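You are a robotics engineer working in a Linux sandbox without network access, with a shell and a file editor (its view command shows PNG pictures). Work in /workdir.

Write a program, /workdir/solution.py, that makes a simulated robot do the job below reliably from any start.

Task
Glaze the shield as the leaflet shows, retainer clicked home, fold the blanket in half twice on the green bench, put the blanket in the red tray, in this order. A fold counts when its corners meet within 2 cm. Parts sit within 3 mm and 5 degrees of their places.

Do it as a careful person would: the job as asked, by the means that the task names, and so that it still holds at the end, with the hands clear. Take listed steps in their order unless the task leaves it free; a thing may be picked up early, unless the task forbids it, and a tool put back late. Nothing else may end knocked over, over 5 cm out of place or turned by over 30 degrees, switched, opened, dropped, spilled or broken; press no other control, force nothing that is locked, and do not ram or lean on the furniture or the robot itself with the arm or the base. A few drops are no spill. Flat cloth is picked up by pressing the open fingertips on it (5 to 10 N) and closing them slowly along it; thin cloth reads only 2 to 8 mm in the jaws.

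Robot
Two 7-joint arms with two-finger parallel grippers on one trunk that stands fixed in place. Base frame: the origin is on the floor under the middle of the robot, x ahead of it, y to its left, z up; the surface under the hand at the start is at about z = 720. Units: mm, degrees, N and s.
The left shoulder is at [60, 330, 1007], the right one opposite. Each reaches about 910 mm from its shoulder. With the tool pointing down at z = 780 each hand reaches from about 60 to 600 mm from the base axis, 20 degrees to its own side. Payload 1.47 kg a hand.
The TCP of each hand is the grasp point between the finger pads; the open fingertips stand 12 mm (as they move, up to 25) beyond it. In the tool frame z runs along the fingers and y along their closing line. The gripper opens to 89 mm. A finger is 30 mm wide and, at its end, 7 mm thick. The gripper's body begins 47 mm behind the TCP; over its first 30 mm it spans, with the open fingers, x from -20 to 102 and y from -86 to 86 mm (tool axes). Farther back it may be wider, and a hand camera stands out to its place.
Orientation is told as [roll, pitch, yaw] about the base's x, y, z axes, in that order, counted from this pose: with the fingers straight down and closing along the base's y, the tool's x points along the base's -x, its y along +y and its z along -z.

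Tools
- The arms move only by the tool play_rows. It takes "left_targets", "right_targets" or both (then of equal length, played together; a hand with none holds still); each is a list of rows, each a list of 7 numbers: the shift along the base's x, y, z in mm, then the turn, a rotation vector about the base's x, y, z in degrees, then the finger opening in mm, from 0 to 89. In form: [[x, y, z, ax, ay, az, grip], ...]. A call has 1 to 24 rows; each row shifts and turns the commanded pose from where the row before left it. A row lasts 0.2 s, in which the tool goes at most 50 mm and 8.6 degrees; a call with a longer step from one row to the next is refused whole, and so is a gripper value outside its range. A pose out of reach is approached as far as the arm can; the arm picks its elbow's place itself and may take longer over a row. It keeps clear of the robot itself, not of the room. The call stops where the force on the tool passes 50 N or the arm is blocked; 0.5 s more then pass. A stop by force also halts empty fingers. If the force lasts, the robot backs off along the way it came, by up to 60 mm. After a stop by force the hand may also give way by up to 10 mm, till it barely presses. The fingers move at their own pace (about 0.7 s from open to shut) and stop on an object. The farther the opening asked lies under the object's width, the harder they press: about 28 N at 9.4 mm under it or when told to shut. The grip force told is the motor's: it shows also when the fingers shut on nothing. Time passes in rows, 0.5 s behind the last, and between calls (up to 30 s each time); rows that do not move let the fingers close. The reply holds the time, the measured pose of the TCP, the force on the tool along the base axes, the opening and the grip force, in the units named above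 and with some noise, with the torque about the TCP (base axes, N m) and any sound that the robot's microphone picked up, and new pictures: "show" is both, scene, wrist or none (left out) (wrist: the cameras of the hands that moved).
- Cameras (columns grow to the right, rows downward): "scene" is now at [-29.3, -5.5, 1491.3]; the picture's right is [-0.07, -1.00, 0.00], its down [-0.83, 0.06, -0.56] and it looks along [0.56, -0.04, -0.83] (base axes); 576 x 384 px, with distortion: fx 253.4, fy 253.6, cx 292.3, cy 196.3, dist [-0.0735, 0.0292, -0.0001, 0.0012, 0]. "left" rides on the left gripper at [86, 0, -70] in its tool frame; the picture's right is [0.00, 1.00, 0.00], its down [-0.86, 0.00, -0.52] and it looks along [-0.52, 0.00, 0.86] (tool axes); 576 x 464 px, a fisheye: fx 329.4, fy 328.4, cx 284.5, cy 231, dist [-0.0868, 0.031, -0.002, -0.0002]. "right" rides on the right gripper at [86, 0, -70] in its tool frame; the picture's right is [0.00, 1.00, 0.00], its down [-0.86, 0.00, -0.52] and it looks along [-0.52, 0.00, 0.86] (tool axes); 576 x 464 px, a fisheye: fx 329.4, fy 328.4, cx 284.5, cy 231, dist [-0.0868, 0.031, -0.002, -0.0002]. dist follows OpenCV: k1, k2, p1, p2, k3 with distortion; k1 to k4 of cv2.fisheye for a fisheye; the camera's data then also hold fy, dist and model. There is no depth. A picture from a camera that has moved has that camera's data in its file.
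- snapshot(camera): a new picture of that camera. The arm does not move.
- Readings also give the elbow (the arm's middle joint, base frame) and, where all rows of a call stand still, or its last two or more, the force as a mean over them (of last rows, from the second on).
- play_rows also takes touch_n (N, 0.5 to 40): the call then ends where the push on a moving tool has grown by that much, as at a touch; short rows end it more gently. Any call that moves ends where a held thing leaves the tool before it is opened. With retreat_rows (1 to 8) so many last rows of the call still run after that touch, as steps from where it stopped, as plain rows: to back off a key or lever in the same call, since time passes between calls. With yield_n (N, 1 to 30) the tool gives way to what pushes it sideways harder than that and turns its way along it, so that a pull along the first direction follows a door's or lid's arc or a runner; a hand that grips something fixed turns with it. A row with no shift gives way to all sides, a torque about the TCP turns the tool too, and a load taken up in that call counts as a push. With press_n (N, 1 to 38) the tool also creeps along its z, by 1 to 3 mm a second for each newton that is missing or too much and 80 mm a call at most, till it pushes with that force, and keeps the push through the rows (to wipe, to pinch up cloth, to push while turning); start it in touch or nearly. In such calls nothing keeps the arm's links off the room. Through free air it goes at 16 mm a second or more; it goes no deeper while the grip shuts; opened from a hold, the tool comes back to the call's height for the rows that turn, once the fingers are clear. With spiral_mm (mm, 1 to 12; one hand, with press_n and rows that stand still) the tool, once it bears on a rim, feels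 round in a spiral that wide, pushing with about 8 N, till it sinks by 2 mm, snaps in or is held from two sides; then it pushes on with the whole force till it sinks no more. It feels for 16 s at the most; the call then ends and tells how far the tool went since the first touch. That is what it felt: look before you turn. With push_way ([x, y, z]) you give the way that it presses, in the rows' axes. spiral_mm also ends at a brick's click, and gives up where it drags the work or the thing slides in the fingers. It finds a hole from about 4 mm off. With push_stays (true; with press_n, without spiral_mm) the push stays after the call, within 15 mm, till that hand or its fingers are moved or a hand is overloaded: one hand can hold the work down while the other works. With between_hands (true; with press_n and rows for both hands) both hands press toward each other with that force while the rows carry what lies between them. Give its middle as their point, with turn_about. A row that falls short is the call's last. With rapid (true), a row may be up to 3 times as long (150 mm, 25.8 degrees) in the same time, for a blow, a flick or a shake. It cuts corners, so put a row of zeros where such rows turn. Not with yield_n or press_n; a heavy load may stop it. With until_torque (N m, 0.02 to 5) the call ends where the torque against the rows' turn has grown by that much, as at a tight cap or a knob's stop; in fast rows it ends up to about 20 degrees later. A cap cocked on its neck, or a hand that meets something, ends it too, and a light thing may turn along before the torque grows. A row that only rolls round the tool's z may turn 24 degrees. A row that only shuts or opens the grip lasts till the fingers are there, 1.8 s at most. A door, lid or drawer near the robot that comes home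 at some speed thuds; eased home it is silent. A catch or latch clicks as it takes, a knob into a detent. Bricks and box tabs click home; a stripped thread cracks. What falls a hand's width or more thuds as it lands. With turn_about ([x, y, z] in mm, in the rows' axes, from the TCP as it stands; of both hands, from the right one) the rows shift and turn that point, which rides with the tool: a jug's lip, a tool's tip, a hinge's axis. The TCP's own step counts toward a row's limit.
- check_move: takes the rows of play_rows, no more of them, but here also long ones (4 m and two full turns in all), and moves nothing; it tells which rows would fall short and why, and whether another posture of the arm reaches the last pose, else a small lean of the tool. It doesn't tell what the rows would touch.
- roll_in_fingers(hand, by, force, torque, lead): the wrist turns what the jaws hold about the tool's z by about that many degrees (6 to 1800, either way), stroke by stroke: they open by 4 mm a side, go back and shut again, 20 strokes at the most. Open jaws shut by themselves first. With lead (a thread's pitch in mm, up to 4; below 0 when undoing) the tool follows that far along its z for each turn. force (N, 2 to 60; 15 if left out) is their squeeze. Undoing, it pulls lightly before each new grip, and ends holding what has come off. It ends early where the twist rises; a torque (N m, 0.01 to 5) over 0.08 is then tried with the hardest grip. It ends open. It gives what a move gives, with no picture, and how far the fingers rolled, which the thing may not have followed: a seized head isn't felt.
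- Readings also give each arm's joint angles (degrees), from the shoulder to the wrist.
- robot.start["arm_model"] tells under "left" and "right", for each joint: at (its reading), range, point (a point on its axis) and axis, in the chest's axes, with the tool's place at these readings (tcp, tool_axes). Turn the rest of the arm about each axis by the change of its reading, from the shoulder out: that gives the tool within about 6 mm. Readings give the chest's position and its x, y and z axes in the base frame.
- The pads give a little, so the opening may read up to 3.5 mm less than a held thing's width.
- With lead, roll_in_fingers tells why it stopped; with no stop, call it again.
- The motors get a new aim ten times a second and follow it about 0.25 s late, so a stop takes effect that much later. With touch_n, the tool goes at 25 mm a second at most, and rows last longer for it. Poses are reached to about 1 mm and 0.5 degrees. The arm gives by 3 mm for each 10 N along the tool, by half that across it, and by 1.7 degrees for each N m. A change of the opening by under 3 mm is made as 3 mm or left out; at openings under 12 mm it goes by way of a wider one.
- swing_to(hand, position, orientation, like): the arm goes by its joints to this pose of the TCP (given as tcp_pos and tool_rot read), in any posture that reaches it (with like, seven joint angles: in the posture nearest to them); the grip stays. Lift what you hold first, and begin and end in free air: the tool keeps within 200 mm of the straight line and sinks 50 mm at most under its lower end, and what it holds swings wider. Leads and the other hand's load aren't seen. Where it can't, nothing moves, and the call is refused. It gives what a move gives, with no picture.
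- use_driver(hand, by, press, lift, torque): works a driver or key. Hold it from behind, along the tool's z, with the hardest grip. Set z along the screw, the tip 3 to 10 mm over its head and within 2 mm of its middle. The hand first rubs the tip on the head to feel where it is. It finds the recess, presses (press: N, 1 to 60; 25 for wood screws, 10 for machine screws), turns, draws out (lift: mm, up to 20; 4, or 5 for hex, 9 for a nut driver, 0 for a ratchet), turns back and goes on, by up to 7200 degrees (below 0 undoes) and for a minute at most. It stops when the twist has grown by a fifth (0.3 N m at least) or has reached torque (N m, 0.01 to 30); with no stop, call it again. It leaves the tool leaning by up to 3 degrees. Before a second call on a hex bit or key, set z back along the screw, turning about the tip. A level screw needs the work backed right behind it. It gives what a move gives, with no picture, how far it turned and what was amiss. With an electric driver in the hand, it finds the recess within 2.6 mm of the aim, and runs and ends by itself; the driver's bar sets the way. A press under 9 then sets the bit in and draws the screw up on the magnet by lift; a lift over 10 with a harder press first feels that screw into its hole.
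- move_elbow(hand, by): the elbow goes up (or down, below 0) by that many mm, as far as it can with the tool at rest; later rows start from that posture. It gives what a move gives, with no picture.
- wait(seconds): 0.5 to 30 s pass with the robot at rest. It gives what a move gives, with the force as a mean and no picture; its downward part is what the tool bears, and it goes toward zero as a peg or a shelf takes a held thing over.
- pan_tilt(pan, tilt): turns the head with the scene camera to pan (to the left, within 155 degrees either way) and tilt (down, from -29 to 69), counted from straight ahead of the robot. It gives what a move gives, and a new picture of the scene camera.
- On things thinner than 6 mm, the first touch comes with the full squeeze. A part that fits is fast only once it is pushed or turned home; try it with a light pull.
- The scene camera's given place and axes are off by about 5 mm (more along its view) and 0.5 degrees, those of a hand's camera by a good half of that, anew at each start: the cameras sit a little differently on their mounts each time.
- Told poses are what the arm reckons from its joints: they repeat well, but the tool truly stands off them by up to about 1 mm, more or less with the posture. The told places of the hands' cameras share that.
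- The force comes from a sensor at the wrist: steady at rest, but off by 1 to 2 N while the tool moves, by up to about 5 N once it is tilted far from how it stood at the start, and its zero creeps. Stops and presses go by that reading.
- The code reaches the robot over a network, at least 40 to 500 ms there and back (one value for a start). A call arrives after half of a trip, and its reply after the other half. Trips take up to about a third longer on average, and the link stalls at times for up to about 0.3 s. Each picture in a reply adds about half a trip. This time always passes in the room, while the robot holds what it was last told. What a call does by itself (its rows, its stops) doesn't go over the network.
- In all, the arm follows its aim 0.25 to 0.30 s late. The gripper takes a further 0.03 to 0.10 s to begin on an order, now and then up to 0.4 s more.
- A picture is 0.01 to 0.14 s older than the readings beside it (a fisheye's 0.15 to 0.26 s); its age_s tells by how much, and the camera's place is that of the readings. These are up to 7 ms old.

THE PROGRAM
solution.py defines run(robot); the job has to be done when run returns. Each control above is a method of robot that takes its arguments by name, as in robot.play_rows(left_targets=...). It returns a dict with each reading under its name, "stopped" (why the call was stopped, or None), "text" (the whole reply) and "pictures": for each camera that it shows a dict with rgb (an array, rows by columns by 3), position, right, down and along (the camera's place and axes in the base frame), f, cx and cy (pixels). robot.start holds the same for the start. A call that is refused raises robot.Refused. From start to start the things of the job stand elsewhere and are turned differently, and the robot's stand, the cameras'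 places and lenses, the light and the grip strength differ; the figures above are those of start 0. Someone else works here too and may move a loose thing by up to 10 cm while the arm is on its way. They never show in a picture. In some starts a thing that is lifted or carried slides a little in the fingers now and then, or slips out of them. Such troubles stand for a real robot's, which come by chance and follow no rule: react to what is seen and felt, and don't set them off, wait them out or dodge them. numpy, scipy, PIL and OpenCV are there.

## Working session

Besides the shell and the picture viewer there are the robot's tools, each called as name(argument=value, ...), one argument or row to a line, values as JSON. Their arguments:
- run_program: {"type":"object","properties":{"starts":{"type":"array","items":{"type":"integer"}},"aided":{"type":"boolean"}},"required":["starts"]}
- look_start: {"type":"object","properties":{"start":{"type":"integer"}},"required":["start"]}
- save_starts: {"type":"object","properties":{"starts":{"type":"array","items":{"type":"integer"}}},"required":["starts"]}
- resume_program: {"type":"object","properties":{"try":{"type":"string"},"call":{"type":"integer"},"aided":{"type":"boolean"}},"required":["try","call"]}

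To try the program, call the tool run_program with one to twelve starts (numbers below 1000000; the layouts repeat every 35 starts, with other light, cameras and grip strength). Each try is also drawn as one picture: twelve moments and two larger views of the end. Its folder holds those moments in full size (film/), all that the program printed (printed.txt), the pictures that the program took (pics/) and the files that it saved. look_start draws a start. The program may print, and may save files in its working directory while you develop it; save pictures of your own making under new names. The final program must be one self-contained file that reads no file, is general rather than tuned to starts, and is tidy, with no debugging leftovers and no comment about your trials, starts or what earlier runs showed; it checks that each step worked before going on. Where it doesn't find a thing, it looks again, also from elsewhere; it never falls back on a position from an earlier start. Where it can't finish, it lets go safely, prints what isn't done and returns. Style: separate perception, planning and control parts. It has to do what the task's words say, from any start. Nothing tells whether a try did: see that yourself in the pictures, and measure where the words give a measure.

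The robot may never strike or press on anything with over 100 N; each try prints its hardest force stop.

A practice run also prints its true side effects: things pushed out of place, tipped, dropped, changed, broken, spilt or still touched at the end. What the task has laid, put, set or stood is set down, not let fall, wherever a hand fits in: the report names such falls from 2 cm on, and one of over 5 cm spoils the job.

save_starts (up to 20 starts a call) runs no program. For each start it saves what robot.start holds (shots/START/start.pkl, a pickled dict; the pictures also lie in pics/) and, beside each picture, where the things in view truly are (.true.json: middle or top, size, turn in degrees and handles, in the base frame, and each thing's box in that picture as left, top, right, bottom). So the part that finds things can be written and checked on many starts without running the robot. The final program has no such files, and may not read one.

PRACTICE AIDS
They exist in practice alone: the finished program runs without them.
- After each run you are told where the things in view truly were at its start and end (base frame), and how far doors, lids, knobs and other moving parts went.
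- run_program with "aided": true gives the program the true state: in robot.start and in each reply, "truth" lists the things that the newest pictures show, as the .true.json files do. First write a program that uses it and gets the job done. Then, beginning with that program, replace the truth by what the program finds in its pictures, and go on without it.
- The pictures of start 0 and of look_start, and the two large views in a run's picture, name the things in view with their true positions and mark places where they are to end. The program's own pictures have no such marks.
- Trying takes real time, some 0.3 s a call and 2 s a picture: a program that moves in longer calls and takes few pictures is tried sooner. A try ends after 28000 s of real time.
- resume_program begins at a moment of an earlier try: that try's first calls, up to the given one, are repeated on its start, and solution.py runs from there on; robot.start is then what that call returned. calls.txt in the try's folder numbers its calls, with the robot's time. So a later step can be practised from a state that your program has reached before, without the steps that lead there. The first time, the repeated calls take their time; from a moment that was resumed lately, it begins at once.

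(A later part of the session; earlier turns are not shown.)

```bash
cd /workdir && wc -l src/*.py && cat mk.sh && cat src/j_fold.py
```

```text
   112 src/a_head.py
   102 src/b_cam.py
   122 src/c_ctl.py
   193 src/d_outline.py
    46 src/dev.py
   169 src/e_parts.py
    51 src/f_reach.py
   158 src/g_clplan.py
   118 src/g_glplan.py
   129 src/h_hands.py
   310 src/i_glaze.py
   453 src/j_fold.py
    35 src/k_main.py
    23 src/x_10.py
    89 src/x_11.py
    20 src/x_12.py
    41 src/x_13.py
    30 src/x_16.py
    13 src/x_17.py
     8 src/x_18.py
    12 src/x_20.py
     7 src/x_21.py
    44 src/x_a.py
    10 src/x_gl.py
     5 src/x_t.py
  2300 total
#!/bin/bash
# mk.sh experiment : builds a development solution
cd /workdir/src; cat a_head.py b_cam.py e_parts.py d_outline.py f_reach.py g_glplan.py g_clplan.py h_hands.py i_glaze.py j_fold.py k_main.py dev.py x_a.py $1.py > ../solution.py
cd ..; python3 -c "import ast;ast.parse(open('solution.py').read())"


class Folder:
    """Spreads the blanket, folds it twice and lays it in the tray."""

    UNTWIST = 1
    INSET = 27
    DELTA = 7
    RIDGE = 70
    PRESS = 8
    FAR = 22

    def __init__(self, hands):
        self.hands, self.layout = hands, None
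        self.random = np.random.default_rng(0)

    def spy(self, *a):
        pass

    def holding(self, *hands):
        return all(0.9 < self.hands.width(hand) < 25 and self.hands.grip[hand] < 1 for hand in hands or HANDS)

    def overview(self, place, hand=None, height=455.0):
        """A picture from high above the bench, by the camera of the nearer hand if none is named."""
        if hand is None:
            hand = "left" if place[1] > 0 else "right"
            if self.layout is not None:
                self.park(OTHER[hand])
        place = at(np.add(place, (86, 0)), BENCH_Z + height)
        yaw = SIDE[hand] * max(0, SIDE[hand] * bearing(hand, place) + 20)
        return self.hands.travel(hand, reaching(hand, place, yaw), grip=PINCH_OPENING, look=True)

    def find_layout(self):
        for place in ((290, 0), (240, -200), (240, 150)):
            self.layout = find_layout(self.overview(place))
            if self.layout is not None:
                self.layout = find_layout(self.overview(self.layout.place(10))) or self.layout
                self.locate_tray()
                note("layout", self.layout)
                return
        raise Trouble("the bench's edge and the tray were not found")

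    def park(self, hand):
        pose = Pose(at(self.layout.place(110, 340 * SIDE[hand]), BENCH_Z + 230), 90 * SIDE[hand])
        if np.linalg.norm(self.hands.pose(hand).p - pose.p) > 10:
            self.hands.travel(hand, pose, grip=PINCH_OPENING)

    def survey(self, depth=40.0, height=455.0):
        for aside in (0, -200, 200):
            view = self.overview(self.layout.place(depth, aside), height=height)
            outline = Outline(view, Grid(self.layout.place(230, aside), (290, 380), 1.5), self.layout)
            if outline.found:
                self.spy("survey", outline)
                return outline
        raise Trouble("the blanket was not found")

    def look_at(self, hand, place, yaw, height=150.0, half=110.0):
        view = self.hands.look_from(hand, looking_at(hand, at(place, BENCH_Z), height, yaw, slant=0.25),
                                    grip=PINCH_OPENING)
        return Outline(view, Grid(place, half, half / 110), self.layout)

    def together(self, *steps, **options):
        """Takes both hands through these pairs of poses; tells whether both still hold the blanket."""
        stopped = self.hands.follow({hand: [step[hand] for step in steps] for hand in HANDS}, **options)
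        note("together", stopped and stopped[:70], [self.hands.width(h) for h in HANDS])
        return self.holding()

    def approach(self, poses, grip):
        """Brings the empty hands to these poses over the blanket, the higher one last."""
        for hand in sorted(poses, key=lambda hand: self.hands.pose(hand).p[2], reverse=True):
            self.hands.travel(hand, poses[hand], grip=grip)

    def pinch(self, hand, grip, yaw, tries=3):
        """Looks at a place on the rim and pinches it up; tells whether that worked."""
        for attempt in range(tries):
            grip = self.look_at(hand, grip.xy + 8 * grip.inward, yaw).grip_near(grip)
            if grip is None:
                break
            yaw += wrap(heading(grip.inward) + 90 - yaw, 180)
            if self.close_on({hand: pinch_pose(hand, grip, yaw, 4 * attempt)}):
                return True
        return False

    def close_on(self, poses, lift=28):
        """Lowers the open hands on the cloth and pinches it up; tells whether all of them hold it."""
        hands = self.hands
        if any(finger_room(pose, self.layout) < 3 for pose in poses.values()):
            note("no room")
            return False
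        hands.follow({hand: [pose.shifted(dz=70), pose.shifted(dz=16)] for hand, pose in poses.items()},
                     grips=dict.fromkeys(poses, PINCH_OPENING), step=35)
        if all(np.linalg.norm(hands.pose(hand).p - pose.shifted(dz=16).p) < 12 for hand, pose in poses.items()):
            self.gather(poses, PINCH_OPENING, lift)
        missed = [hand for hand in poses if not self.holding(hand) or hands.width(hand) < 1.4]
        if missed:
            self.let_go(*missed)
        return not missed

    def gather(self, poses, opening, lift, press=7, shut=0):
        """Presses the open fingertips on the cloth and closes them slowly along it."""
        hands = self.hands
        hands.follow({hand: [pose.shifted(dz=-8)] for hand, pose in poses.items()}, step=5, touch_n=3)
        widths = [opening] * 4 * (len(poses) - 1) + [w for w in (72, 64, 55, 44, 30, 15, 0) if shut <= w < opening - 4]
        leaning = any(np.linalg.norm(pose.lean) > 5 for pose in poses.values())
        hands.play({hand: [[0] * 6 + [width] for width in widths] for hand in poses}, press_n=press,
                   **({"push_way": [0, 0, -1]} if leaning else {}))
        hands.follow({hand: [hands.pose(hand).shifted(dz=lift)] for hand in poses}, step=15)
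        note("pinch", [(hand, pose.p.round().tolist(), pose.lean.round().tolist(), hands.width(hand)) for hand, pose in poses.items()])

    def let_go(self, *hands, opening=PINCH_OPENING):
        self.hands.set_grip(dict.fromkeys(hands, opening), rate=opening / 2 + 1, rest=0)
        ways = {}
        for hand in hands:
            pose = self.hands.pose(hand)
            back = pose.shifted(*(-45 * pose.axes[:, 2]))
            tips = self.hands.tips(hand) + back.p - pose.p
            ways[hand] = [back, reaching(hand, at(tips, max(tips[2], BENCH_Z + 130)), pose.yaw,
                                         pose.lean * (len(hands) > 1))]
        self.hands.follow(ways)

    def free_hands(self):
        """Opens the hands that are shut on nothing; returns those that hold the blanket."""
        for hand in HANDS:
            if not self.holding(hand) and self.hands.grip[hand] < 1:
                self.let_go(hand)
        return [hand for hand in HANDS if self.holding(hand)]

    def take_tip(self, dice):
        choice = choose_tip(self.survey(10), self.layout, dice)
        if choice is not None:
            hand, grip = choice
            self.park(OTHER[hand])
            self.pinch(hand, grip, closing_yaw(hand, grip, HANG_YAWS[hand]))

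    def draw_out(self, holder):
        """Lifts the blanket by one hand and draws it out on the bench; returns the end that trails."""
        hands, free, side = self.hands, OTHER[holder], SIDE[holder]
        self.park(free)
        way = [(self.layout.place(200, -90 * side), 230), (self.layout.place(190, -140 * side), 420),
               (self.layout.place(190, 190 * side), 140)]
        hands.go(holder, *(reaching(holder, at(place, BENCH_Z + height), 90 * side) for place, height in way))
        if not self.holding(holder):
            return None
        outline = self.look_at(free, self.layout.place(190, -90 * side), -90 * side, 240, 200)
        return choose_far_tip(free, outline, self.layout, hands.tips(holder))

    def hang(self, height, yaws, lean, reach):
        """Lifts the blanket clear of the bench and draws it taut; returns the hands' distance, or None."""
        hands, goal = self.hands, self.layout.place(130)
        tips = {hand: hands.tips(hand) for hand in HANDS}
        line, centre = (tips["left"] - tips["right"])[:2], (tips["left"] + tips["right"])[:2] / 2
        span, start = max(np.linalg.norm(line) - 8, 170), {hand: hands.pose(hand).yaw for hand in HANDS}
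        steps = [pair_poses(centre + share * (goal - centre), rise * height, span,
                            {hand: start[hand] + share * (yaws[hand] - start[hand]) for hand in HANDS},
                            lean * (1 + share) / 2, heading(line) + share * wrap(90 - heading(line)))
                 for share, rise in ((0.15, 0.4), (0.55, 0.75), (1.0, 1.0))]
        if not (self.together(*steps) and self.together(pair_poses(goal, height, min(span + reach, 440), yaws, lean),
                                                         step=5, touch_n=3)):
            return None
        span = np.linalg.norm(hands.tips("left") - hands.tips("right"))
        note("stretched", span)
        return span - 8

    def sway(self, span, yaws, *way, **options):
        """Takes the hanging blanket along a way given as depth on the bench, height and inward lean."""
        return self.together(*(pair_poses(self.layout.place(depth), height, span, yaws, lean)
                               for depth, height, lean in way), **options)

    def spread(self):
        """Goes from corner to corner of the blanket till a whole edge trails; returns that end."""
        hands, draped = self.hands, False
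        for turn in range(24):
            self.spy("turn")
            holders = self.free_hands()
            if not holders:
                self.take_tip(lambda: self.random.uniform(0, 8 * turn))
                draped = False
                continue
            holder, free, grip = holders[0], OTHER[holders[0]], None
            if draped:
                view = self.overview(self.layout.place(20, 60 * SIDE[free]), free, 370)
                outline = Outline(view, Grid(self.layout.place(200), (250, 300), 1.25), self.layout)
                end = outline.end(180)
                grip = choose_neighbour(free, outline, self.layout, hands.tips(holder))
                self.spy("survey", outline, [] if grip is None else [grip])
                note("end", width_of(end))
                if is_whole(end):
                    self.let_go(holder)
                    return end
            yaws = {**HANG_YAWS, holder: HANG_YAWS[holder] * (1 if grip is None or not self.UNTWIST else 3)}
            keeper, grip = (holder, self.draw_out(holder)) if grip is None else (free, grip)
            draped = False
            if grip is not None and self.pinch(free, grip, closing_yaw(free, grip, HANG_YAWS[free])):
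                span = self.hang(390, yaws, 30, 130)
                draped = span and self.sway(span, yaws, (-55, 390, 30), (-55, 240, 30), (60, 180, 30), (345, 120, 25),
                                            (375, 30, 12))
                if draped:
                    self.let_go(OTHER[keeper])
        raise Trouble("the blanket could not be spread")

    def take_sides(self, grips):
        """Pinches up a ridge on both side edges at once."""
        for _ in range(2):
            poses = {hand: pinch_pose(hand, grips[hand], closing_yaw(hand, grips[hand], HANG_YAWS[hand]))
                     for hand in HANDS if not self.holding(hand)}
            self.approach({hand: pose.shifted(dz=110) for hand, pose in poses.items()}, PINCH_OPENING)
            if self.close_on(poses):
                return True
        return False

    def sweep(self, end, hold=5):
        """Lays down the tips of an end's corners, which a pinch may have left standing."""
        paths = {hand: sweep_path(hand, end) for hand in HANDS}
        self.approach({hand: path[0].shifted(dz=30) for hand, path in paths.items()}, 0.0)
        self.hands.follow(paths, step=22, rest=hold)
        self.hands.follow({hand: [path[-1].shifted(dz=75)] for hand, path in paths.items()})
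        self.spy("swept")

    def curl_down(self, end):
        """Bends the tips of an end's corners downward by half a pinch."""
        grips = {hand: Grip(end.corners[hand], unit(end.sides[hand] + inward_of(end, hand)), "corner") for hand in HANDS}
        poses = {hand: pinch_pose(hand, grip, closing_yaw(hand, grip, HANG_YAWS[hand]), 3) for hand, grip in grips.items()}
        self.approach({hand: pose.shifted(dz=90) for hand, pose in poses.items()}, PINCH_OPENING)
        self.hands.follow({hand: [pose.shifted(dz=16)] for hand, pose in poses.items()}, step=25)
        self.gather(poses, PINCH_OPENING, 90, shut=30)
        self.spy("curled")

    def pull(self, place, shift, twist=0.0):
        """Slides the blanket along under the fingertips of the nearer hand; to turn it, they are spread."""
        hands, hand = self.hands, "left" if place[1] > 0 else "right"
        opening = 70.0 * bool(twist)
        goal = reaching(hand, at(place + shift, BENCH_Z + 4), 180 * SIDE[hand] - twist / 2, opening=opening)
        pose = goal.shifted(*-shift)
        self.park(OTHER[hand])
        hands.travel(hand, pose.shifted(dz=90), grip=opening)
        hands.go(hand, pose.shifted(dz=16))
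        hands.go(hand, pose.shifted(dz=-10), step=5, touch_n=3)
        pose = hands.pose(hand).shifted(*shift)
        hands.go(hand, Pose(pose.p, pose.yaw + twist, pose.lean), step=14, twist=6, press_n=5)
        hands.go(hand, hands.pose(hand).shifted(dz=90))

    def lay_open(self, end):
        """Hangs the blanket up by its near end and lays it down towards the robot, the hem over the bench's edge."""
        span = self.take_sides(side_grips(end, HEM)) and self.hang(350, HANG_YAWS, 6, 40)
        if not (span and self.sway(span, HANG_YAWS, (300, 350, 6), (345, 330, 6), (150, 170, 6), (-12, 52, 0),
                                   (-12, 10, 0))):
            return
        self.let_go(*HANDS)
        far = self.survey().end(0)
        if far is not None:
            self.sweep(far)
        self.pull(self.layout.place(225), np.array([102.0, 0.0]))
        near = self.survey().end(180)
        if near is not None:
            self.sweep(near)

    def turn_over(self, end):
        """Hangs the blanket up by its near end and draws it over the bench's edge, the other side up."""
        span = self.take_sides(side_grips(end, HEM)) and self.hang(350, HANG_YAWS, 6, 40)
        if span and self.sway(span, HANG_YAWS, (-55, 350, 6), (-55, 220, 6), (60, 160, 6), (310, 100, 6), (345, 15, 0)):
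            self.let_go(*HANDS)

    def clear_sides(self, end):
        """Draws the blanket away from what keeps the hands off its sides; returns its near end then, or None."""
        for _ in range(3):
            if not is_whole(end):
                break
            blocked = hindered(side_grips(end, HEM), self.layout)
            if not blocked:
                return end
            corner = end.corners[blocked[0]]
            spot = corner + 70 * inward_of(end, blocked[0]) + 40 * end.sides[blocked[0]]
            if self.layout.room(spot) < 30:
                break
            note("clear", blocked)
            self.pull(spot, self.layout.place(40, SIDE[blocked[0]] * BLANKET / 2) - corner)
            end = self.survey().end(180)
        return None

    def flatten(self):
        """Lays the blanket out with all four corners showing; returns the middles of its sides."""
        end, laid = None, False
        for _ in range(12):
            self.spy("turn")
            if end is None:
                end, laid = self.spread(), False
            end = self.clear_sides(end)
            if end is None:
                continue
            (self.turn_over if laid else self.lay_open)(end)
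            end, laid = None, not laid
            if not self.free_hands():
                outline = self.survey()
                grips, end = middle_grips(outline), outline.end(180)
                if grips is not None and not hindered(grips, self.layout):
                    return grips
        raise Trouble("the blanket could not be laid flat")

    def first_fold(self, grips):
        """Lifts the blanket by the middles of its sides and draws both halves over the bench's edge."""
        span = self.take_sides(grips) and self.hang(225, HANG_YAWS, 4, 40)
        if not (span and self.sway(span, HANG_YAWS, (-55, 225, 4), (-55, 140, 4), (40, 100, 4), (190, 50, 0),
                                   (205, 10, 0))):
            return False
        self.spy("placed")
        self.let_go(*HANDS)
        return True

    def take_both_plies(self, poses):
        """Pushes both plies of the strip up into a tall ridge and shuts on it; tells whether that worked."""
        hands = self.hands
        hands.follow({hand: [pose.shifted(dz=70), pose.shifted(dz=18)] for hand, pose in poses.items()}, step=35)
        self.gather(poses, self.RIDGE, 12, press=self.PRESS)
        self.spy("gripped")
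        return self.holding() and hands.width("right") > 3.9

    def smooth_out(self, poses):
        """Undoes a pinch by opening the fingers while they press on the cloth."""
        held = [hand for hand in poses if self.holding(hand)]
        if held:
            self.hands.follow({hand: [poses[hand].shifted(dz=-8)] for hand in held}, step=5, touch_n=3)
            self.hands.play({hand: [[0] * 6 + [width] for width in (0, 0, 20, 40, self.RIDGE)] for hand in held}, press_n=7)
            self.let_go(*held, opening=self.RIDGE)
            self.spy("smoothed")

    def second_fold(self, strip):
        """Lifts the strip by the middles of its long edges and lays both halves down sideways."""
        hands, layout = self.hands, self.layout
        angle = wrap(heading(strip.axis) - 90, 180)
        self.park("right")
        for inset in self.INSET + np.array([0, 6, -5]):
            span = strip.size[1] - self.FAR - inset
            centre = strip.centre + (inset - self.FAR) / 2 * towards(angle) + self.DELTA * towards(angle + 90)
            poses = tandem_poses(centre, 0, span, angle, self.RIDGE)
            hands.travel("left", poses["left"].shifted(dz=110), grip=self.RIDGE)
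            hands.travel("right", poses["right"].shifted(-40, 0, 110), grip=self.RIDGE)
            if self.take_both_plies(poses):
                break
            self.smooth_out(poses)
        else:
            return False
        length = (BLANKET - self.RIDGE + 12) / 2
        depth = min(225, 572 - layout.front)
        start = min(190, 270 - layout.middle)
        if not self.together(tandem_poses(centre, 100, span, angle),
                             tandem_poses(layout.place(depth, start), length + 30, span), step=35):
            return False
        self.spy("lifted")
        way = ((start - 12, length + 3), (start - 80, length - 20), (start - 150, length - 65),
               (start - 235, 48), (start - 268, 24), (start - 270, 14))
        if not self.together(*(tandem_poses(layout.place(depth, aside), height, span)
                               for aside, height in way), step=30):
            return False
        self.spy("placed")
        self.let_go(*HANDS, opening=20)
        return True

    def locate_tray(self):
        pose = looking_at("right", at(self.layout.tray.centre, BENCH_Z), 380, -90, slant=0.2)
        self.park("left")
        grid, red = find_tray(self.hands.travel("right", pose, grip=PINCH_OPENING, look=True), TRAY_RIM_Z)
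        if red is not None and np.abs(enclose(grid, red).size - 2 * TRAY_HALF).max() < 25:
            self.layout = self.layout._replace(tray=enclose(grid, red))

    def feel_front(self, y):
        """Finds the bench's front edge by touch."""
        hands, place = self.hands, np.array([self.layout.front, y])
        hands.travel("right", ledge_pose(place + (-14, 0), 90, WIDE), grip=WIDE)
        hands.go("right", ledge_pose(place + (-14, 0), -10, WIDE), step=20)
        if hands.go("right", ledge_pose(place + (16, 0), -10, WIDE), step=6, touch_n=2):
            front = hands.tips("right")[0] - WIDE / 2 * np.cos(np.radians(LEDGE_LEAN))
            note("face", front, self.layout.front)
            self.layout = self.layout._replace(front=front)
        hands.go("right", ledge_pose(place + (-8, 0), -10, WIDE), ledge_pose(place + (-8, 0), 130, WIDE), step=25)

    def take_ledge(self, y):
        """Grips all plies of the crease that stands out over the bench's front; tells whether that worked."""
        hands, place = self.hands, np.array([self.layout.front - 3, y])
        hands.travel("right", ledge_pose(place + (-38, 0), 90, WIDE), grip=WIDE)
        hands.go("right", *(ledge_pose(place + (depth, 0), height, WIDE)
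                            for depth, height in ((-38, 4), (-22, -16), (-6, -28), (0, -26), (0, 3))), step=15, rest=1)
        hands.shut_along("right", {width: ledge_pose(place, 3, width) for width in (WIDE, 65, 50, 40, 30, 22, 14, 7)})
        note("ledge", hands.width("right"), np.round(hands.reply["right_joint angles"]))
        self.spy("gripped")
        if self.holding("right") and hands.width("right") > 4:
            hands.go("right", *lifting_path(place), step=25)
            return self.holding("right")
        self.let_go("right")
        return False

    def stow(self, packet):
        """Turns the folded blanket's crease out over the bench's edge, takes it there and lays it in the tray."""
        hands = self.hands
        self.locate_tray()
        y = max(-40, self.layout.right + 115)
        self.feel_front(y)
        goal, twist = np.array([self.layout.front - OVERHANG + packet.size.mean() / 2, y]), -90
        for _ in range(3):
            self.pull(packet.centre, goal - packet.centre, twist - wrap(heading(packet.axis), 90))
            self.park("left")
            outline = self.look_at("right", goal, -90, 230, 170)
            self.spy("survey", outline)
            if not outline.found:
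                return False
            packet, twist = outline.patch, 0
            note("at ledge", packet.centre - goal, wrap(heading(packet.axis), 90))
            if abs(packet.centre[0] - goal[0]) < 11 and abs(wrap(heading(packet.axis), 90)) < 8:
                break
        if not self.take_ledge(packet.centre[1]):
            return False
        path = towing_path(self.layout.tray)
        hands.go("right", *path[:3], step=25, rest=3)
        self.spy("lifted")
        hands.go("right", *path[3:], step=22)
        self.spy("placed")
        self.let_go("right", opening=34)
        return True

    def stowed(self):
        """The outline of what lies in and around the tray."""
        self.locate_tray()
        view = self.hands.view("right")
        return Outline(view, Grid(self.layout.tray.centre, 240, 1.25), self.layout, BENCH_Z + 8)

    def fetch_back(self, outline):
        """Takes a blanket that lies badly in the tray out again."""
        hands, tray = self.hands, self.layout.tray
        spot = tray.centre + np.clip(outline.centre - tray.centre, -60, 60)
        pose = reaching("right", at(spot, BENCH_Z + 8), -90, opening=PINCH_OPENING)
        hands.travel("right", pose.shifted(dz=110), grip=PINCH_OPENING)
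        hands.go("right", pose.shifted(dz=35))
        self.gather({"right": pose}, PINCH_OPENING, 28)
        hands.go("right", reaching("right", at(spot, BENCH_Z + 380), -90))

    def fold_and_stow(self):
        for attempt in range(6):
            slack = 7 + 1.5 * attempt
            if not self.free_hands():
                self.find_layout()
            strip = self.first_fold(self.flatten()) and folded_patch(self.survey(30, 380), BLANKET, slack)
            packet = strip and self.second_fold(strip) and folded_patch(self.survey(60, 380), BLANKET / 2, slack)
            note("ROUND", attempt, bool(strip), bool(packet))
            if packet and self.stow(packet):
                outline = self.stowed()
                self.spy("survey", outline)
                if not outline.found:
                    continue
                inside = max(self.layout.outside_tray(point) for point in outline.rim) < 0
                if inside and folded_patch(outline, BLANKET / 2, slack + 5):
                    return
                if self.layout.outside_tray(outline.centre) < 0:
                    self.fetch_back(outline)
        raise Trouble("the blanket is not folded neatly in the tray")
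```

```bash
cd /workdir && cat src/h_hands.py src/k_main.py src/x_20.py src/dev.py src/x_a.py
```

```text
# ----------------------------------------------------------------- control

class Hands:
    """Moves the arms by absolute poses and keeps the newest readings."""

    def __init__(self, robot):
        self.robot, self.reply = robot, robot.start
        self.grip = {hand: float(np.clip(self.width(hand), 0, 89)) for hand in HANDS}
        self.mounts, self.sounds = {}, []

    def width(self, hand):
        return float(self.reply[hand + "_grip_width"])

    def force(self, hand):
        return np.array(self.reply[hand + "_force"], float)

    def pose(self, hand):
        p = np.array(self.reply[hand + "_tcp_pos"], float)
        axes = Rotation.from_euler("xyz", self.reply[hand + "_tool_rot"], degrees=True).as_matrix() @ TOOL_DOWN
        return Pose.of(p, axes, middle_yaw(hand, p) + SIDE[hand] * self.reply[hand + "_joint angles"][6])

    def play(self, rows, **options):
        self.reply = self.robot.play_rows(**{hand + "_targets": [[float(v) for v in row] for row in rows[hand]]
                                             for hand in rows}, **options)
        for hand in rows:
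            self.grip[hand] = float(rows[hand][-1][6])
        if self.reply.get("heard"):
            self.sounds.append(str(self.reply["heard"]))
        return self.reply["stopped"]

    def follow(self, ways, step=45.0, twist=8.4, grips=None, rest=0, show=None, **options):
        """Takes the hands together through their lists of poses; returns why it stopped, if it did."""
        grips = {**self.grip, **(grips or {})}
        now = {hand: self.pose(hand) for hand in ways}
        rows = {hand: [] for hand in ways}
        for goals in zip(*ways.values()):
            goals = dict(zip(ways, goals))
            count = int(np.ceil(max(max(np.linalg.norm(goals[h].p - now[h].p) / step,
                                        np.hypot(goals[h].yaw - now[h].yaw,
                                                 np.linalg.norm(goals[h].lean - now[h].lean)) / twist,
                                        0.5) for h in ways)))
            while True:
                leg = {h: self._rows(now[h], goals[h], count, grips[h]) for h in ways}
                if max(np.linalg.norm(row[3:6]) for h in ways for row in leg[h]) <= twist + 0.1:
                    break
                count += 1
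            for hand in ways:
                rows[hand] += leg[hand]
            now = goals
        for hand in ways:
            rows[hand] += [[0] * 6 + [grips[hand]]] * rest
        for first in range(0, len(rows[hand]), 24):
            if show and first + 24 >= len(rows[hand]):
                options["show"] = show
            stopped = self.play({h: rows[h][first:first + 24] for h in ways}, **options)
            if stopped:
                return stopped
        return None

    @staticmethod
    def _rows(start, goal, count, grip):
        poses = [start.blend(goal, k / count) for k in range(count + 1)]
        return [[*(b.p - a.p), *Rotation.from_matrix(b.axes @ a.axes.T).as_rotvec(degrees=True), grip]
                for a, b in zip(poses, poses[1:])]

    def go(self, hand, *poses, grip=None, **options):
        return self.follow({hand: poses}, grips=None if grip is None else {hand: grip}, **options)

    def hurry(self, hand, *poses, **options):
        """A quicker move for an empty hand in free air."""
        return self.go(hand, *poses, step=75.0, twist=20.0, rapid=True, **options)

    def swing(self, hand, pose):
        """Goes to a pose with the elbow up and the last joint on the side that the pose's yaw asks for."""
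        like = [-SIDE[hand] * bearing(hand, pose.p), 10, 0, 110, 0, 60,
                SIDE[hand] * (pose.yaw - middle_yaw(hand, pose.p))]
        angles = Rotation.from_matrix(pose.axes @ TOOL_DOWN).as_euler("xyz", degrees=True)
        self.reply = self.robot.swing_to(hand=hand, position=[float(v) for v in pose.p],
                                         orientation=[float(v) for v in angles], like=[float(v) for v in like])

    def travel(self, hand, pose, grip=None, look=False):
        """A long move of an empty hand, which also brings an elbow that has wandered back up."""
        if abs(self.reply[hand + "_joint angles"][2]) > 35:
            try:
                self.swing(hand, pose)
            except self.robot.Refused:
                pass
        return self.look_from(hand, pose, grip=grip) if look else self.hurry(hand, pose, grip=grip)

    def tips(self, hand):
        pose = self.pose(hand)
        return pose.p + tip_reach(self.width(hand)) * pose.axes[:, 2]

    def set_grip(self, grips, rate=100.0, rest=1, **options):
        count = int(np.ceil(max(abs(grips[h] - self.grip[h]) for h in grips) / rate)) or 1
        return self.play({h: [[0] * 6 + [g] for g in [*np.linspace(self.grip[h], grips[h], count + 1)[1:]]
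                              + [grips[h]] * rest] for h in grips}, **options)

    def shut_along(self, hand, poses):
        """Shuts the fingers by way of these openings, the hand at the pose given for each."""
        steps = list(poses.items())
        rows = [self._rows(a, b, 1, width)[0] for (_, a), (width, b) in zip(steps, steps[1:])]
        return self.play({hand: rows + [[0] * 7] * 3})

    def rest(self, hand, rows=2, **options):
        return self.play({hand: [[0] * 6 + [self.grip[hand]]] * rows}, **options)

    def view(self, hand):
        """The picture of the hand's camera, placed by the tool's pose and the camera's mount."""
        if hand not in self.reply.get("pictures", {}):
            self.rest(hand, show="wrist")
        view, pose = View(self.reply["pictures"][hand]), self.pose(hand)
        offset, axes = self.mounts.setdefault(hand, ((view.origin - pose.p) @ pose.axes, view.axes @ pose.axes))
        view.origin, view.axes = pose.p + pose.axes @ offset, axes @ pose.axes.T
        return view

    def remount(self, hand, change):
        offset, axes = self.mounts[hand]
        self.mounts[hand] = offset + change[:3] @ axes, turn(change[3:]) @ axes

    def look_from(self, hand, *poses, grip=None):
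        """Takes an empty hand there and looks."""
        self.hurry(hand, *poses, grip=grip, rest=3, show="wrist")
        return self.view(hand)

    def scene(self):
        return View(self.robot.snapshot(camera="scene")["pictures"]["scene"])


def raise_hands(hands):
    """Brings both hands high above their own sides, the elbows up."""
    for hand, pose in (("right", Pose([380, -400, 1100], -90)), ("left", Pose([440, 420, 1080], 180))):
        try:
            hands.swing(hand, pose)
        except hands.robot.Refused:
            hands.hurry(hand, pose)


def let_go_safely(hands):
    """Sets down whatever a hand still holds and lifts both hands clear."""
    for hand in HANDS:
        if hands.width(hand) > hands.grip[hand] + 0.9:
            hands.go(hand, hands.pose(hand).with_z(BENCH_Z + 26), step=10, touch_n=4)
            hands.set_grip({hand: min(max(hands.width(hand) + 10, PINCH_OPENING), 89)}, rate=10)
        pose = hands.pose(hand)
        hands.go(hand, pose.with_z(max(pose.p[2], BENCH_Z + 220)), step=25)


def run(robot):
    hands = Hands(robot)
    steps = [("glazing the shield", Glazier(hands).glaze),
             ("folding the blanket and laying it in the tray", Folder(hands).fold_and_stow)]
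    for index, (_, step) in enumerate(steps):
        try:
            raise_hands(hands)
            step()
        except (Trouble, robot.Refused) as trouble:
            print(f"Not done: {'; '.join(name for name, _ in steps[index:])} ({trouble})")
            break
    else:
        print("The shield is glazed and the folded blanket lies in the tray.")
    let_go_safely(hands)

_run, _glaze = run, Glazier.glaze
def _glz(self):
    try: _glaze(self)
    finally: note('GLAZED', parts(self.hands.robot), self.hands.reply['time_s'], 'w', int(time.time() - T0))
Glazier.glaze = _glz
_Folder = Folder
Folder = DevFolder
DevFolder.LIMIT = 3000
def experiment(robot):
    note('S', robot.shield()); _run(robot); note('FINISHED', int(time.time() - T0))
run = guarded(experiment)

# ---- development aids
import os, time, traceback, pickle
np.set_printoptions(precision=1, suppress=True, linewidth=220)
T0 = time.time()
try: START = int(os.getcwd().split('start')[-1].split('_')[0])
except Exception: START = -1
def note(*a):
    with open('log.txt', 'a') as f: print(*[('%.2f' % v if isinstance(v, (float, np.floating)) else v) for v in a], file=f)
class Spy:
    def __init__(s, robot): s._r = robot; s.start = robot.start; s.Refused = robot.Refused; s.n = 0; s.truth = robot.start.get('truth', []); s.t = robot.start['time_s']; s.seen = {}; s.keep(s.truth); s.nv = 0
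    def keep(s, tr):
        for n in {t['name'] for t in tr}: s.seen[n] = [t for t in tr if t['name'] == n]
    def __getattr__(s, name):
        def call(**k):
            t0 = time.time(); r = getattr(s._r, name)(**k); s.n += 1
            if 'truth' in r: s.truth = r['truth']; s.keep(s.truth)
            hs = [h for h in HANDS if h + '_targets' in k or k.get('hand') == h]
            line = '#%d %s %s t=%s w=%.0f(+%.0f)' % (s.n, name, {a: b for a, b in k.items() if not a.endswith('targets') and a not in ('position', 'orientation', 'like')}, r.get('time_s'), time.time() - T0, time.time() - t0)
            for h in hs:
                if h + '_tcp_pos' in r:
                    line += '\n    %s n=%d p%s r%s F%s w%s/%s q%s' % (h[0], len(k.get(h + '_targets', [])), r[h + '_tcp_pos'], r[h + '_tool_rot'], r[h + '_force'], r[h + '_grip_width'], r[h + '_gripper_force'], np.round(r[h + '_joint angles']).astype(int))
            if r.get('stopped'): line += '\n    STOP ' + r['stopped'][:200]
            extra = [l for l in r.get('text', '').split('\n') if l and not l.startswith(('left_', 'right_', 'chest', 'head', 'time_s', 'left joints', 'right joints', 'stopped'))]
            if extra: line += '\n    TEXT ' + ' | '.join(extra)[:400]
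            for t in r.get('truth', []):
                if t['name'] == 'blanket' and getattr(s, 'cl', None) != t['own_corners']:
                    s.cl = t['own_corners']; line += '\n    cloth %s %s %s' % (np.array(t['own_corners']).astype(int).tolist(), t['lies_open'], t['top_z'])
            with open('calls.log', 'a') as f: print(line, file=f)
            for c, p in r.get('pictures', {}).items():
                s.nv += 1
                d = {a: (np.asarray(b).tolist()) for a, b in p.items() if a != 'rgb'}
                d['truth'] = r.get('truth'); d['reading'] = {a: b for a, b in r.items() if a.startswith(('left_', 'right_'))}
                os.makedirs('v', exist_ok=True)
                import json; json.dump(d, open('v/%03d_%s.json' % (s.n, c), 'w')); cv2.imwrite('v/%03d_%s.png' % (s.n, c), np.asarray(p['rgb'])[..., ::-1])
            return r
        return call
    def get(s, name): return s.seen.get(name, [])
    def corners(s): return np.array(s.get('blanket')[0]['own_corners'])
    def shield(s):
        t = s.get('blanket tray')[0]['top']; return np.array([t[0] + 96, t[1] + 725.])
def guarded(fn):
    def run(robot):
        try: fn(Spy(robot))
        except BaseException: note('CRASH', traceback.format_exc())
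    return run

def parts(robot): return [(u['name'][:6], u['centre'], u['yaw'], u['tilt']) for n in ('cover lens', 'filter lens', 'lens retainer', 'hand shield') for u in robot.get(n)]
def draw(o, marks=(), truth=()):
    im = o.top.astype(np.uint8)[::-1, ::-1, ::-1].copy(); H, W = im.shape[:2]
    def px(p): c = o.grid.cell(p); return (int(W - 1 - c[1] + .5), int(H - 1 - c[0] + .5))
    for p, s in zip(o.rim, o.seen):
        if not s: cv2.circle(im, px(p), 0, (0, 0, 255), 1)
    for m in marks: cv2.circle(im, px(m), 6, (255, 0, 255), 2)
    for k, m in enumerate(truth): cv2.putText(im, str(k), (px(m)[0] - 4, px(m)[1] + 4), 0, 0.45, (0, 255, 255), 1)
    for w in (0, 180):
        e = o.end(w) if o.area > 8000 else None
        for h in (HANDS if e else ()): cv2.drawMarker(im, px(e.corners[h]), (0, 255, 0), cv2.MARKER_CROSS, 12, 1)
    for v in o.vertices:
        cv2.line(im, px(v.xy), px(v.xy + v.inward * 15), (255, 255, 0), 1)
        q = px(v.xy); cv2.putText(im, '%d/%d %d %d' % (v.angle, v.blunt, *v.runs), (min(max(q[0] - 40, 0), im.shape[1] - 110), max(q[1] - 8, 10)), 0, 0.38, (255, 255, 255), 1)
    return im
def gaps(c):
    c = np.array(c)[:, :2]; return [int(np.linalg.norm(c[a] - c[b])) for a, b in ((0, 1), (1, 2), (2, 3), (3, 0), (0, 2), (1, 3))]
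class DevFolder(Folder):
    LIMIT = 1e9
    def spy(s, what, o=None, grips=()):
        r = s.hands.robot
        if what == 'turn':
            if time.time() - T0 > s.LIMIT: raise Trouble('time')
            return
        if what in ('placed',): s.hands.play({h: [[0] * 6 + [s.hands.grip[h]]] for h in HANDS}, show='both')
        try: c = r.corners()
        except Exception: c = np.zeros((0, 3))
        note('##', what, 'call', r.n, 't', s.hands.reply['time_s'], 'w', int(time.time() - T0), c.astype(int).tolist(), gaps(c) if len(c) else '', *([s.hands.tips(h).round() for h in HANDS] if what in ('placed', 'lifted') else [o.patch.size, round(o.patch.fill, 2)] if what == 'survey' and o.area > 300 else []))
        if what == 'survey':
            os.makedirs('o', exist_ok=True); cv2.imwrite('o/%03d.png' % r.n, draw(o, [g.xy for g in grips], c))
def begin(robot):
    H = Hands(robot); note('S', robot.shield())
    H.swing('right', Pose([380, -400, 1100], -90)); H.swing('left', Pose([480, 330, 1100], 180))
    return H
def glazing(robot, H, G=None):
    G = G or Glazier(H)
    try: G.glaze()
    finally:
        G.look_at(G.pocket.centre, 100, 90); note('END', parts(robot), H.reply['time_s'])
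def clear_retainer(robot, H):
    t = robot.get('lens retainer')[0]; c = np.array(t['centre']); y = workable_yaw('left', c, t['yaw'], 180); S = robot.shield()
    H.hurry('left', Pose(at(c, 830), y), grip=75); H.go('left', Pose(at(c, 748), y)); H.set_grip({'left': 38})
    g = S + (-280, 190); H.go('left', Pose(at(c, 830), y), Pose(at(g, 830), 180), Pose(at(g, 750), 180)); H.set_grip({'left': 65}); H.hurry('left', Pose(at(g, 950), 180))
```

```bash
cd /workdir && cat src/a_head.py src/f_reach.py src/g_clplan.py
```

```text
import copy
import itertools
from collections import namedtuple

import cv2
import numpy as np
from scipy import ndimage, optimize
from scipy.spatial.transform import Rotation

BENCH_Z = 720.0
HANDS = ("left", "right")
SIDE = {"left": 1, "right": -1}
OTHER = {"left": "right", "right": "left"}


class Trouble(Exception):
    """A step that did not work and cannot be put right."""


def note(*words):
    pass


# ---------------------------------------------------------------- geometry

def unit(v):
    v = np.asarray(v, float)
    return v / max(np.linalg.norm(v), 1e-9)


def heading(v):
    return float(np.degrees(np.arctan2(v[1], v[0])))


def towards(degrees):
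    return np.array([np.cos(np.radians(degrees)), np.sin(np.radians(degrees))])


def across(v):
    return np.array([-v[1], v[0]])


def wrap(angle, period=360.0):
    return (angle + period / 2) % period - period / 2


def at(xy, z):
    return np.array([xy[0], xy[1], z], float)


def turn(rotvec):
    return Rotation.from_rotvec(rotvec, degrees=True).as_matrix()


TOOL_DOWN = np.diag([-1.0, 1.0, -1.0])


class Pose(namedtuple("Pose", "p yaw lean")):
    """A TCP place, the turn about the fingers (not wrapped) and the fingers' lean from straight down."""

    def __new__(cls, p, yaw, lean=(0.0, 0.0)):
        return super().__new__(cls, np.array(p, float), float(yaw), np.array(lean, float))

    @classmethod
    def of(cls, p, axes, near_yaw):
        lean = unit(axes[:2, 2]) * np.degrees(np.arccos(np.clip(-axes[2, 2], -1, 1)))
        yaw = heading((turn([-lean[1], lean[0], 0]) @ axes @ TOOL_DOWN)[:, 0])
        return cls(p, near_yaw + wrap(yaw - near_yaw), lean)

    @property
    def axes(self):
        return turn([self.lean[1], -self.lean[0], 0]) @ turn([0, 0, self.yaw]) @ TOOL_DOWN

    def shifted(self, dx=0.0, dy=0.0, dz=0.0):
        return Pose(self.p + [dx, dy, dz], self.yaw, self.lean)

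    def with_z(self, z):
        return Pose(at(self.p, z), self.yaw, self.lean)

    def blend(self, other, share):
        return Pose(*(a + (b - a) * share for a, b in zip(self, other)))



class Box(namedtuple("Box", "centre axes size")):
    """A rigid part: its middle, its axes as columns (along, across, up) and its measures."""

    @classmethod
    def level(cls, centre, yaw, size):
        return cls(np.array(centre, float), turn([0, 0, yaw]), np.array(size, float))

    @property
    def yaw(self):
        return heading(self.axes[:, 0])

    @property
    def tilt(self):
        return float(np.degrees(np.arccos(np.clip(self.axes[2, 2], -1, 1))))

    def point(self, local):
        return self.centre + np.asarray(local, float) @ self.axes.T

    def local(self, point):
        return (np.asarray(point, float) - self.centre) @ self.axes

    def changed(self, change):
        """Shifted (mm) and turned (degrees) along its own axes."""
        return Box(self.point(change[:3]), self.axes @ turn(change[3:]), self.size)

    def facing(self, yaw):
        """The same box, its long axis counted the way that lies nearer to this yaw."""
        return self if abs(wrap(self.yaw - yaw)) <= 90 else self.changed([0, 0, 0, 0, 0, 180])


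# ---------------------------------------------------------------- planning

def shoulder(hand):
    return np.array([60.0, 330.0 * SIDE[hand], 1007.0])


def bearing(hand, p):
    return heading(np.asarray(p[:2]) - shoulder(hand)[:2])


def within_reach(hand, pose):
    """Whether the wrist stays near enough to the shoulder to leave the elbow some bend."""
    way = pose.axes[:, 2]
    out = pose.p - 247 * way - shoulder(hand)
    return np.hypot(out @ way, np.linalg.norm(np.cross(out, way)) - 76) < 636


def tip_reach(opening):
    """How far the fingertips stand beyond the TCP."""
    return float(np.interp(opening, [0, 15, 30, 50, 70, 89], [24.3, 24.8, 24.7, 22.6, 18.6, 12.0]))


def reaching(hand, tips, yaw, lean=(0.0, 0.0), way=None, opening=0.0):
    """The pose with the fingertips at this place, leaning along `way` as much more as the arm's reach asks."""
    way = towards(bearing(hand, tips)) if way is None else way
    for extra in range(0, 62, 2):
        pose = Pose(tips, yaw, np.array(lean) + extra * way)
        pose = pose.shifted(*(-tip_reach(opening) * pose.axes[:, 2]))
        if within_reach(hand, pose):
            break
    return pose


def middle_yaw(hand, p):
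    """The yaw at which the last joint stands in the middle of its range."""
    return bearing(hand, p) + 180 * SIDE[hand]


def workable_yaw(hand, p, yaw, near, period=180.0, room=155.0):
    """Of the yaws that grip alike, the nearest one that the last joint can reach."""
    middle = middle_yaw(hand, p)
    options = middle + wrap(yaw - middle, period) + period * np.arange(-2, 3)
    return float(min(options, key=lambda v: abs(v - near) + 100 * max(0, abs(v - middle) - room)))


def looking_at(hand, target, height, yaw, aside=0.0, slant=0.4):
    """The pose, `height` above a point, from which the hand's camera sees it well clear of the fingers."""
    place = target[:2] + towards(yaw) * (86 - slant * (height + 70)) + towards(yaw + 90) * aside
    return reaching(hand, at(place, target[2] + height - tip_reach(0)), yaw)


BLANKET = 391.0
PINCH_OPENING = 45.0
PINCH_DEPTHS = {"corner": 32.0, "edge": 32.0, "side": 16.0}
HANG_YAWS = {"left": 90.0, "right": -90.0}
FREE_DEPTH = 430.0
HEM = 56.0
UNFIT = 200.0
LEDGE_LEAN = 38.0
OVERHANG = 26.0
WIDE = 80.0


def closing_yaw(hand, grip, near):
    """A side is pinched along its edge, a corner or a heap's edge across it."""
    return workable_yaw(hand, grip.xy, heading(grip.inward) + 90 * (grip.kind != "side"), near, room=165)


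def pinch_pose(hand, grip, yaw, deeper=0.0, opening=PINCH_OPENING):
    """The open fingertips on the cloth. Far out the tool leans, but only about its closing line."""
    place = grip.xy + (PINCH_DEPTHS[grip.kind] + deeper) * grip.inward
    way = towards(yaw) * np.sign(towards(yaw) @ towards(bearing(hand, place)))
    pose = reaching(hand, at(place, BENCH_Z), yaw, way=way, opening=opening)
    lean = np.linalg.norm(pose.lean)
    return pose.shifted(*(way * min(2 * lean, 10)), FINGER_HALF * np.sin(np.radians(lean)))


def finger_room(pose, layout):
    """How far the open fingers stay from the tray and from the things on the left."""
    tips = pose.p + tip_reach(PINCH_OPENING) * pose.axes[:, 2]
    return min(layout.room((tips + pose.axes[:, :2] @ (x, y))[:2]) for x in (-15, 15) for y in (-30, 30))


def grip_cost(hand, grip, layout):
    """How awkward this grip is for this hand; from UNFIT on it is not to be tried."""
    pose = pinch_pose(hand, grip, closing_yaw(hand, grip, 0))
    off_bench = max(0, layout.front + 2 - grip.xy[0]) + max(0, pose.p[0] + 70 - layout.front - FREE_DEPTH)
    lean, room = np.linalg.norm(pose.lean), finger_room(pose, layout)
    return 4 * lean + 4 * max(0, 20 - room) + 10 * off_bench + 5 * UNFIT * (lean > 30 or room < 5)


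def choose_neighbour(hand, outline, layout, other):
    """The trailing corner that shares an edge with the corner in the other hand."""
    options = [(0.2 * min(sum(v.runs), 400) - abs(v.angle - 90) - 3 * v.blunt - 0.3 * (v.xy[0] - layout.front)
                - grip_cost(hand, Grip(v.xy, v.inward, "corner"), layout), Grip(v.xy, v.inward, "corner"))
               for v in outline.vertices
               if 170 < np.linalg.norm(v.xy - other[:2]) < BLANKET + 12 and v.xy[0] < other[0] - 90 and v.angle < 130]
    return max(options, key=lambda option: option[0])[1] if options else None


def tip_grips(outline):
    """Places to take a heap by, with their worth: the sharper the better."""
    for vertex in outline.vertices:
        yield 150 - max(vertex.angle, 75) - 2 * min(vertex.blunt, 15), Grip(vertex.xy, vertex.inward, "corner")
    for index in np.flatnonzero(outline.seen)[::15]:
        yield -70, outline.edge_grip(index)


def choose_tip(outline, layout, dice):
    options = [(worth + dice() - grip_cost(hand, grip, layout) + 0.05 * SIDE[hand] * (grip.xy - outline.centre)[1],
                hand, grip) for worth, grip in tip_grips(outline) for hand in HANDS]
    return max(options, key=lambda option: option[0])[1:] if options else None


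def choose_far_tip(hand, outline, layout, other):
    options = [(0.3 * worth + np.linalg.norm(grip.xy - other[:2]) - grip_cost(hand, grip, layout), grip)
               for worth, grip in tip_grips(outline) if np.linalg.norm(grip.xy - other[:2]) > 200]
    return max(options, key=lambda option: option[0])[1] if options else None


def width_of(end):
    return 0.0 if end is None else float(np.linalg.norm(end.corners["left"] - end.corners["right"]))


def inward_of(end, hand):
    """The way along the end from this hand's corner to the other one."""
    return unit(end.corners[OTHER[hand]] - end.corners[hand])


def side_grips(end, distance):
    """Grips on both side edges, this far from the end."""
    return {hand: Grip(end.corners[hand] + distance * end.sides[hand], -SIDE[hand] * across(end.sides[hand]), "side")
            for hand in HANDS}


def is_whole(end):
    """Whether this end has about the blanket's width."""
    return abs(width_of(end) - BLANKET) < 18


def hindered(grips, layout):
    return [hand for hand, grip in grips.items() if grip_cost(hand, grip, layout) >= UNFIT]


def middle_grips(outline):
    """The middles of both sides, if the blanket lies open with all four corners out."""
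    near, far = outline.end(180), outline.end(0)
    if near is None or far is None:
        return None
    lengths = [width_of(near), width_of(far), *(np.linalg.norm(far.corners[h] - near.corners[h]) for h in HANDS)]
    note("square", np.array(lengths), np.array([*near.cuts.values(), *far.cuts.values()]))
    if np.abs(np.array(lengths) - BLANKET).max() > 15 or max(*near.cuts.values(), *far.cuts.values()) > 11:
        return None
    return {hand: grip._replace(xy=(near.corners[hand] + far.corners[hand]) / 2 - 2 * near.sides[hand])
            for hand, grip in side_grips(near, BLANKET / 2).items()}


def sweep_path(hand, end):
    """A stroke along the diagonal, just clear of the flat cloth, that ends by pressing the corner down."""
    corner, inward = end.corners[hand], unit(end.sides[hand] + inward_of(end, hand))
    yaw = workable_yaw(hand, corner, heading(inward) + 90, HANG_YAWS[hand])
    lean = reaching(hand, at(corner, BENCH_Z), yaw).lean
    low = BENCH_Z + FINGER_HALF * np.sin(np.radians(np.linalg.norm(lean)))
    return [reaching(hand, at(corner + inside * inward, low + height), yaw, lean)
            for inside, height in ((72, 75), (68, 8), (14, 8), (14, 1))]


def pair_poses(centre, height, span, yaws, inward=0.0, angle=90.0):
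    """Both hands' poses with their fingertips `span` apart and leaning towards each other."""
    return {hand: reaching(hand, at(centre + SIDE[hand] * towards(angle) * span / 2, BENCH_Z + height), yaws[hand],
                           -SIDE[hand] * towards(angle) * inward) for hand in HANDS}


def tandem_poses(centre, height, span, angle=0.0, opening=0.0):
    """The left hand beyond the right one, the cameras turned away from each other, the fingers closing sideways."""
    return {hand: reaching(hand, at(centre + SIDE[hand] * towards(angle) * span / 2, BENCH_Z + height),
                           90 + 90 * SIDE[hand] + angle, way=np.array([0, -SIDE[hand]]), opening=opening)
            for hand in HANDS}


def ledge_pose(place, height, opening):
    """The right hand leaning at the bench's front edge, the tip of its lower finger at this place and height."""
    jaw = np.array([np.cos(np.radians(LEDGE_LEAN)), 0, np.sin(np.radians(LEDGE_LEAN))])
    return reaching("right", at(place, BENCH_Z + height) + opening / 2 * jaw, -90, (LEDGE_LEAN, 0), opening=opening)


def lifting_path(place):
    """Poses that raise the packet by its near edge till it hangs."""
    return [reaching("right", at(place + (depth, 0), BENCH_Z + height), -90, (lean, 0))
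            for depth, height, lean in ((5, 60, 35), (50, 135, 25), (115, 205, 8))]


def towing_path(tray):
    """Poses that draw the hanging packet over the tray's right rim and lay it down inside."""
    angle = wrap(heading(tray.axis), 90)
    way = towards(angle - 90)
    return [reaching("right", at(tray.centre + ahead * way, BENCH_Z + height), angle - 180, lean * way)
            for ahead, height, lean in ((0, 255, 0), (185, 250, 0), (190, 200, 0), (120, 187, 8), (40, 140, 18),
                                        (-40, 65, 24), (-70, 26, 28), (-74, 15, 28))]


def folded_patch(outline, length, slack):
    """The outline's rectangle, if it is that of the blanket folded neatly to this length and half its width."""
    patch = outline.patch
    note("patch", patch.size, "%.3f" % patch.fill)
    neat = np.abs(patch.size - (length + 11, BLANKET / 2 + 9)).max() < slack and patch.fill > 0.99 - 0.006 * slack
    return patch if neat else None
```

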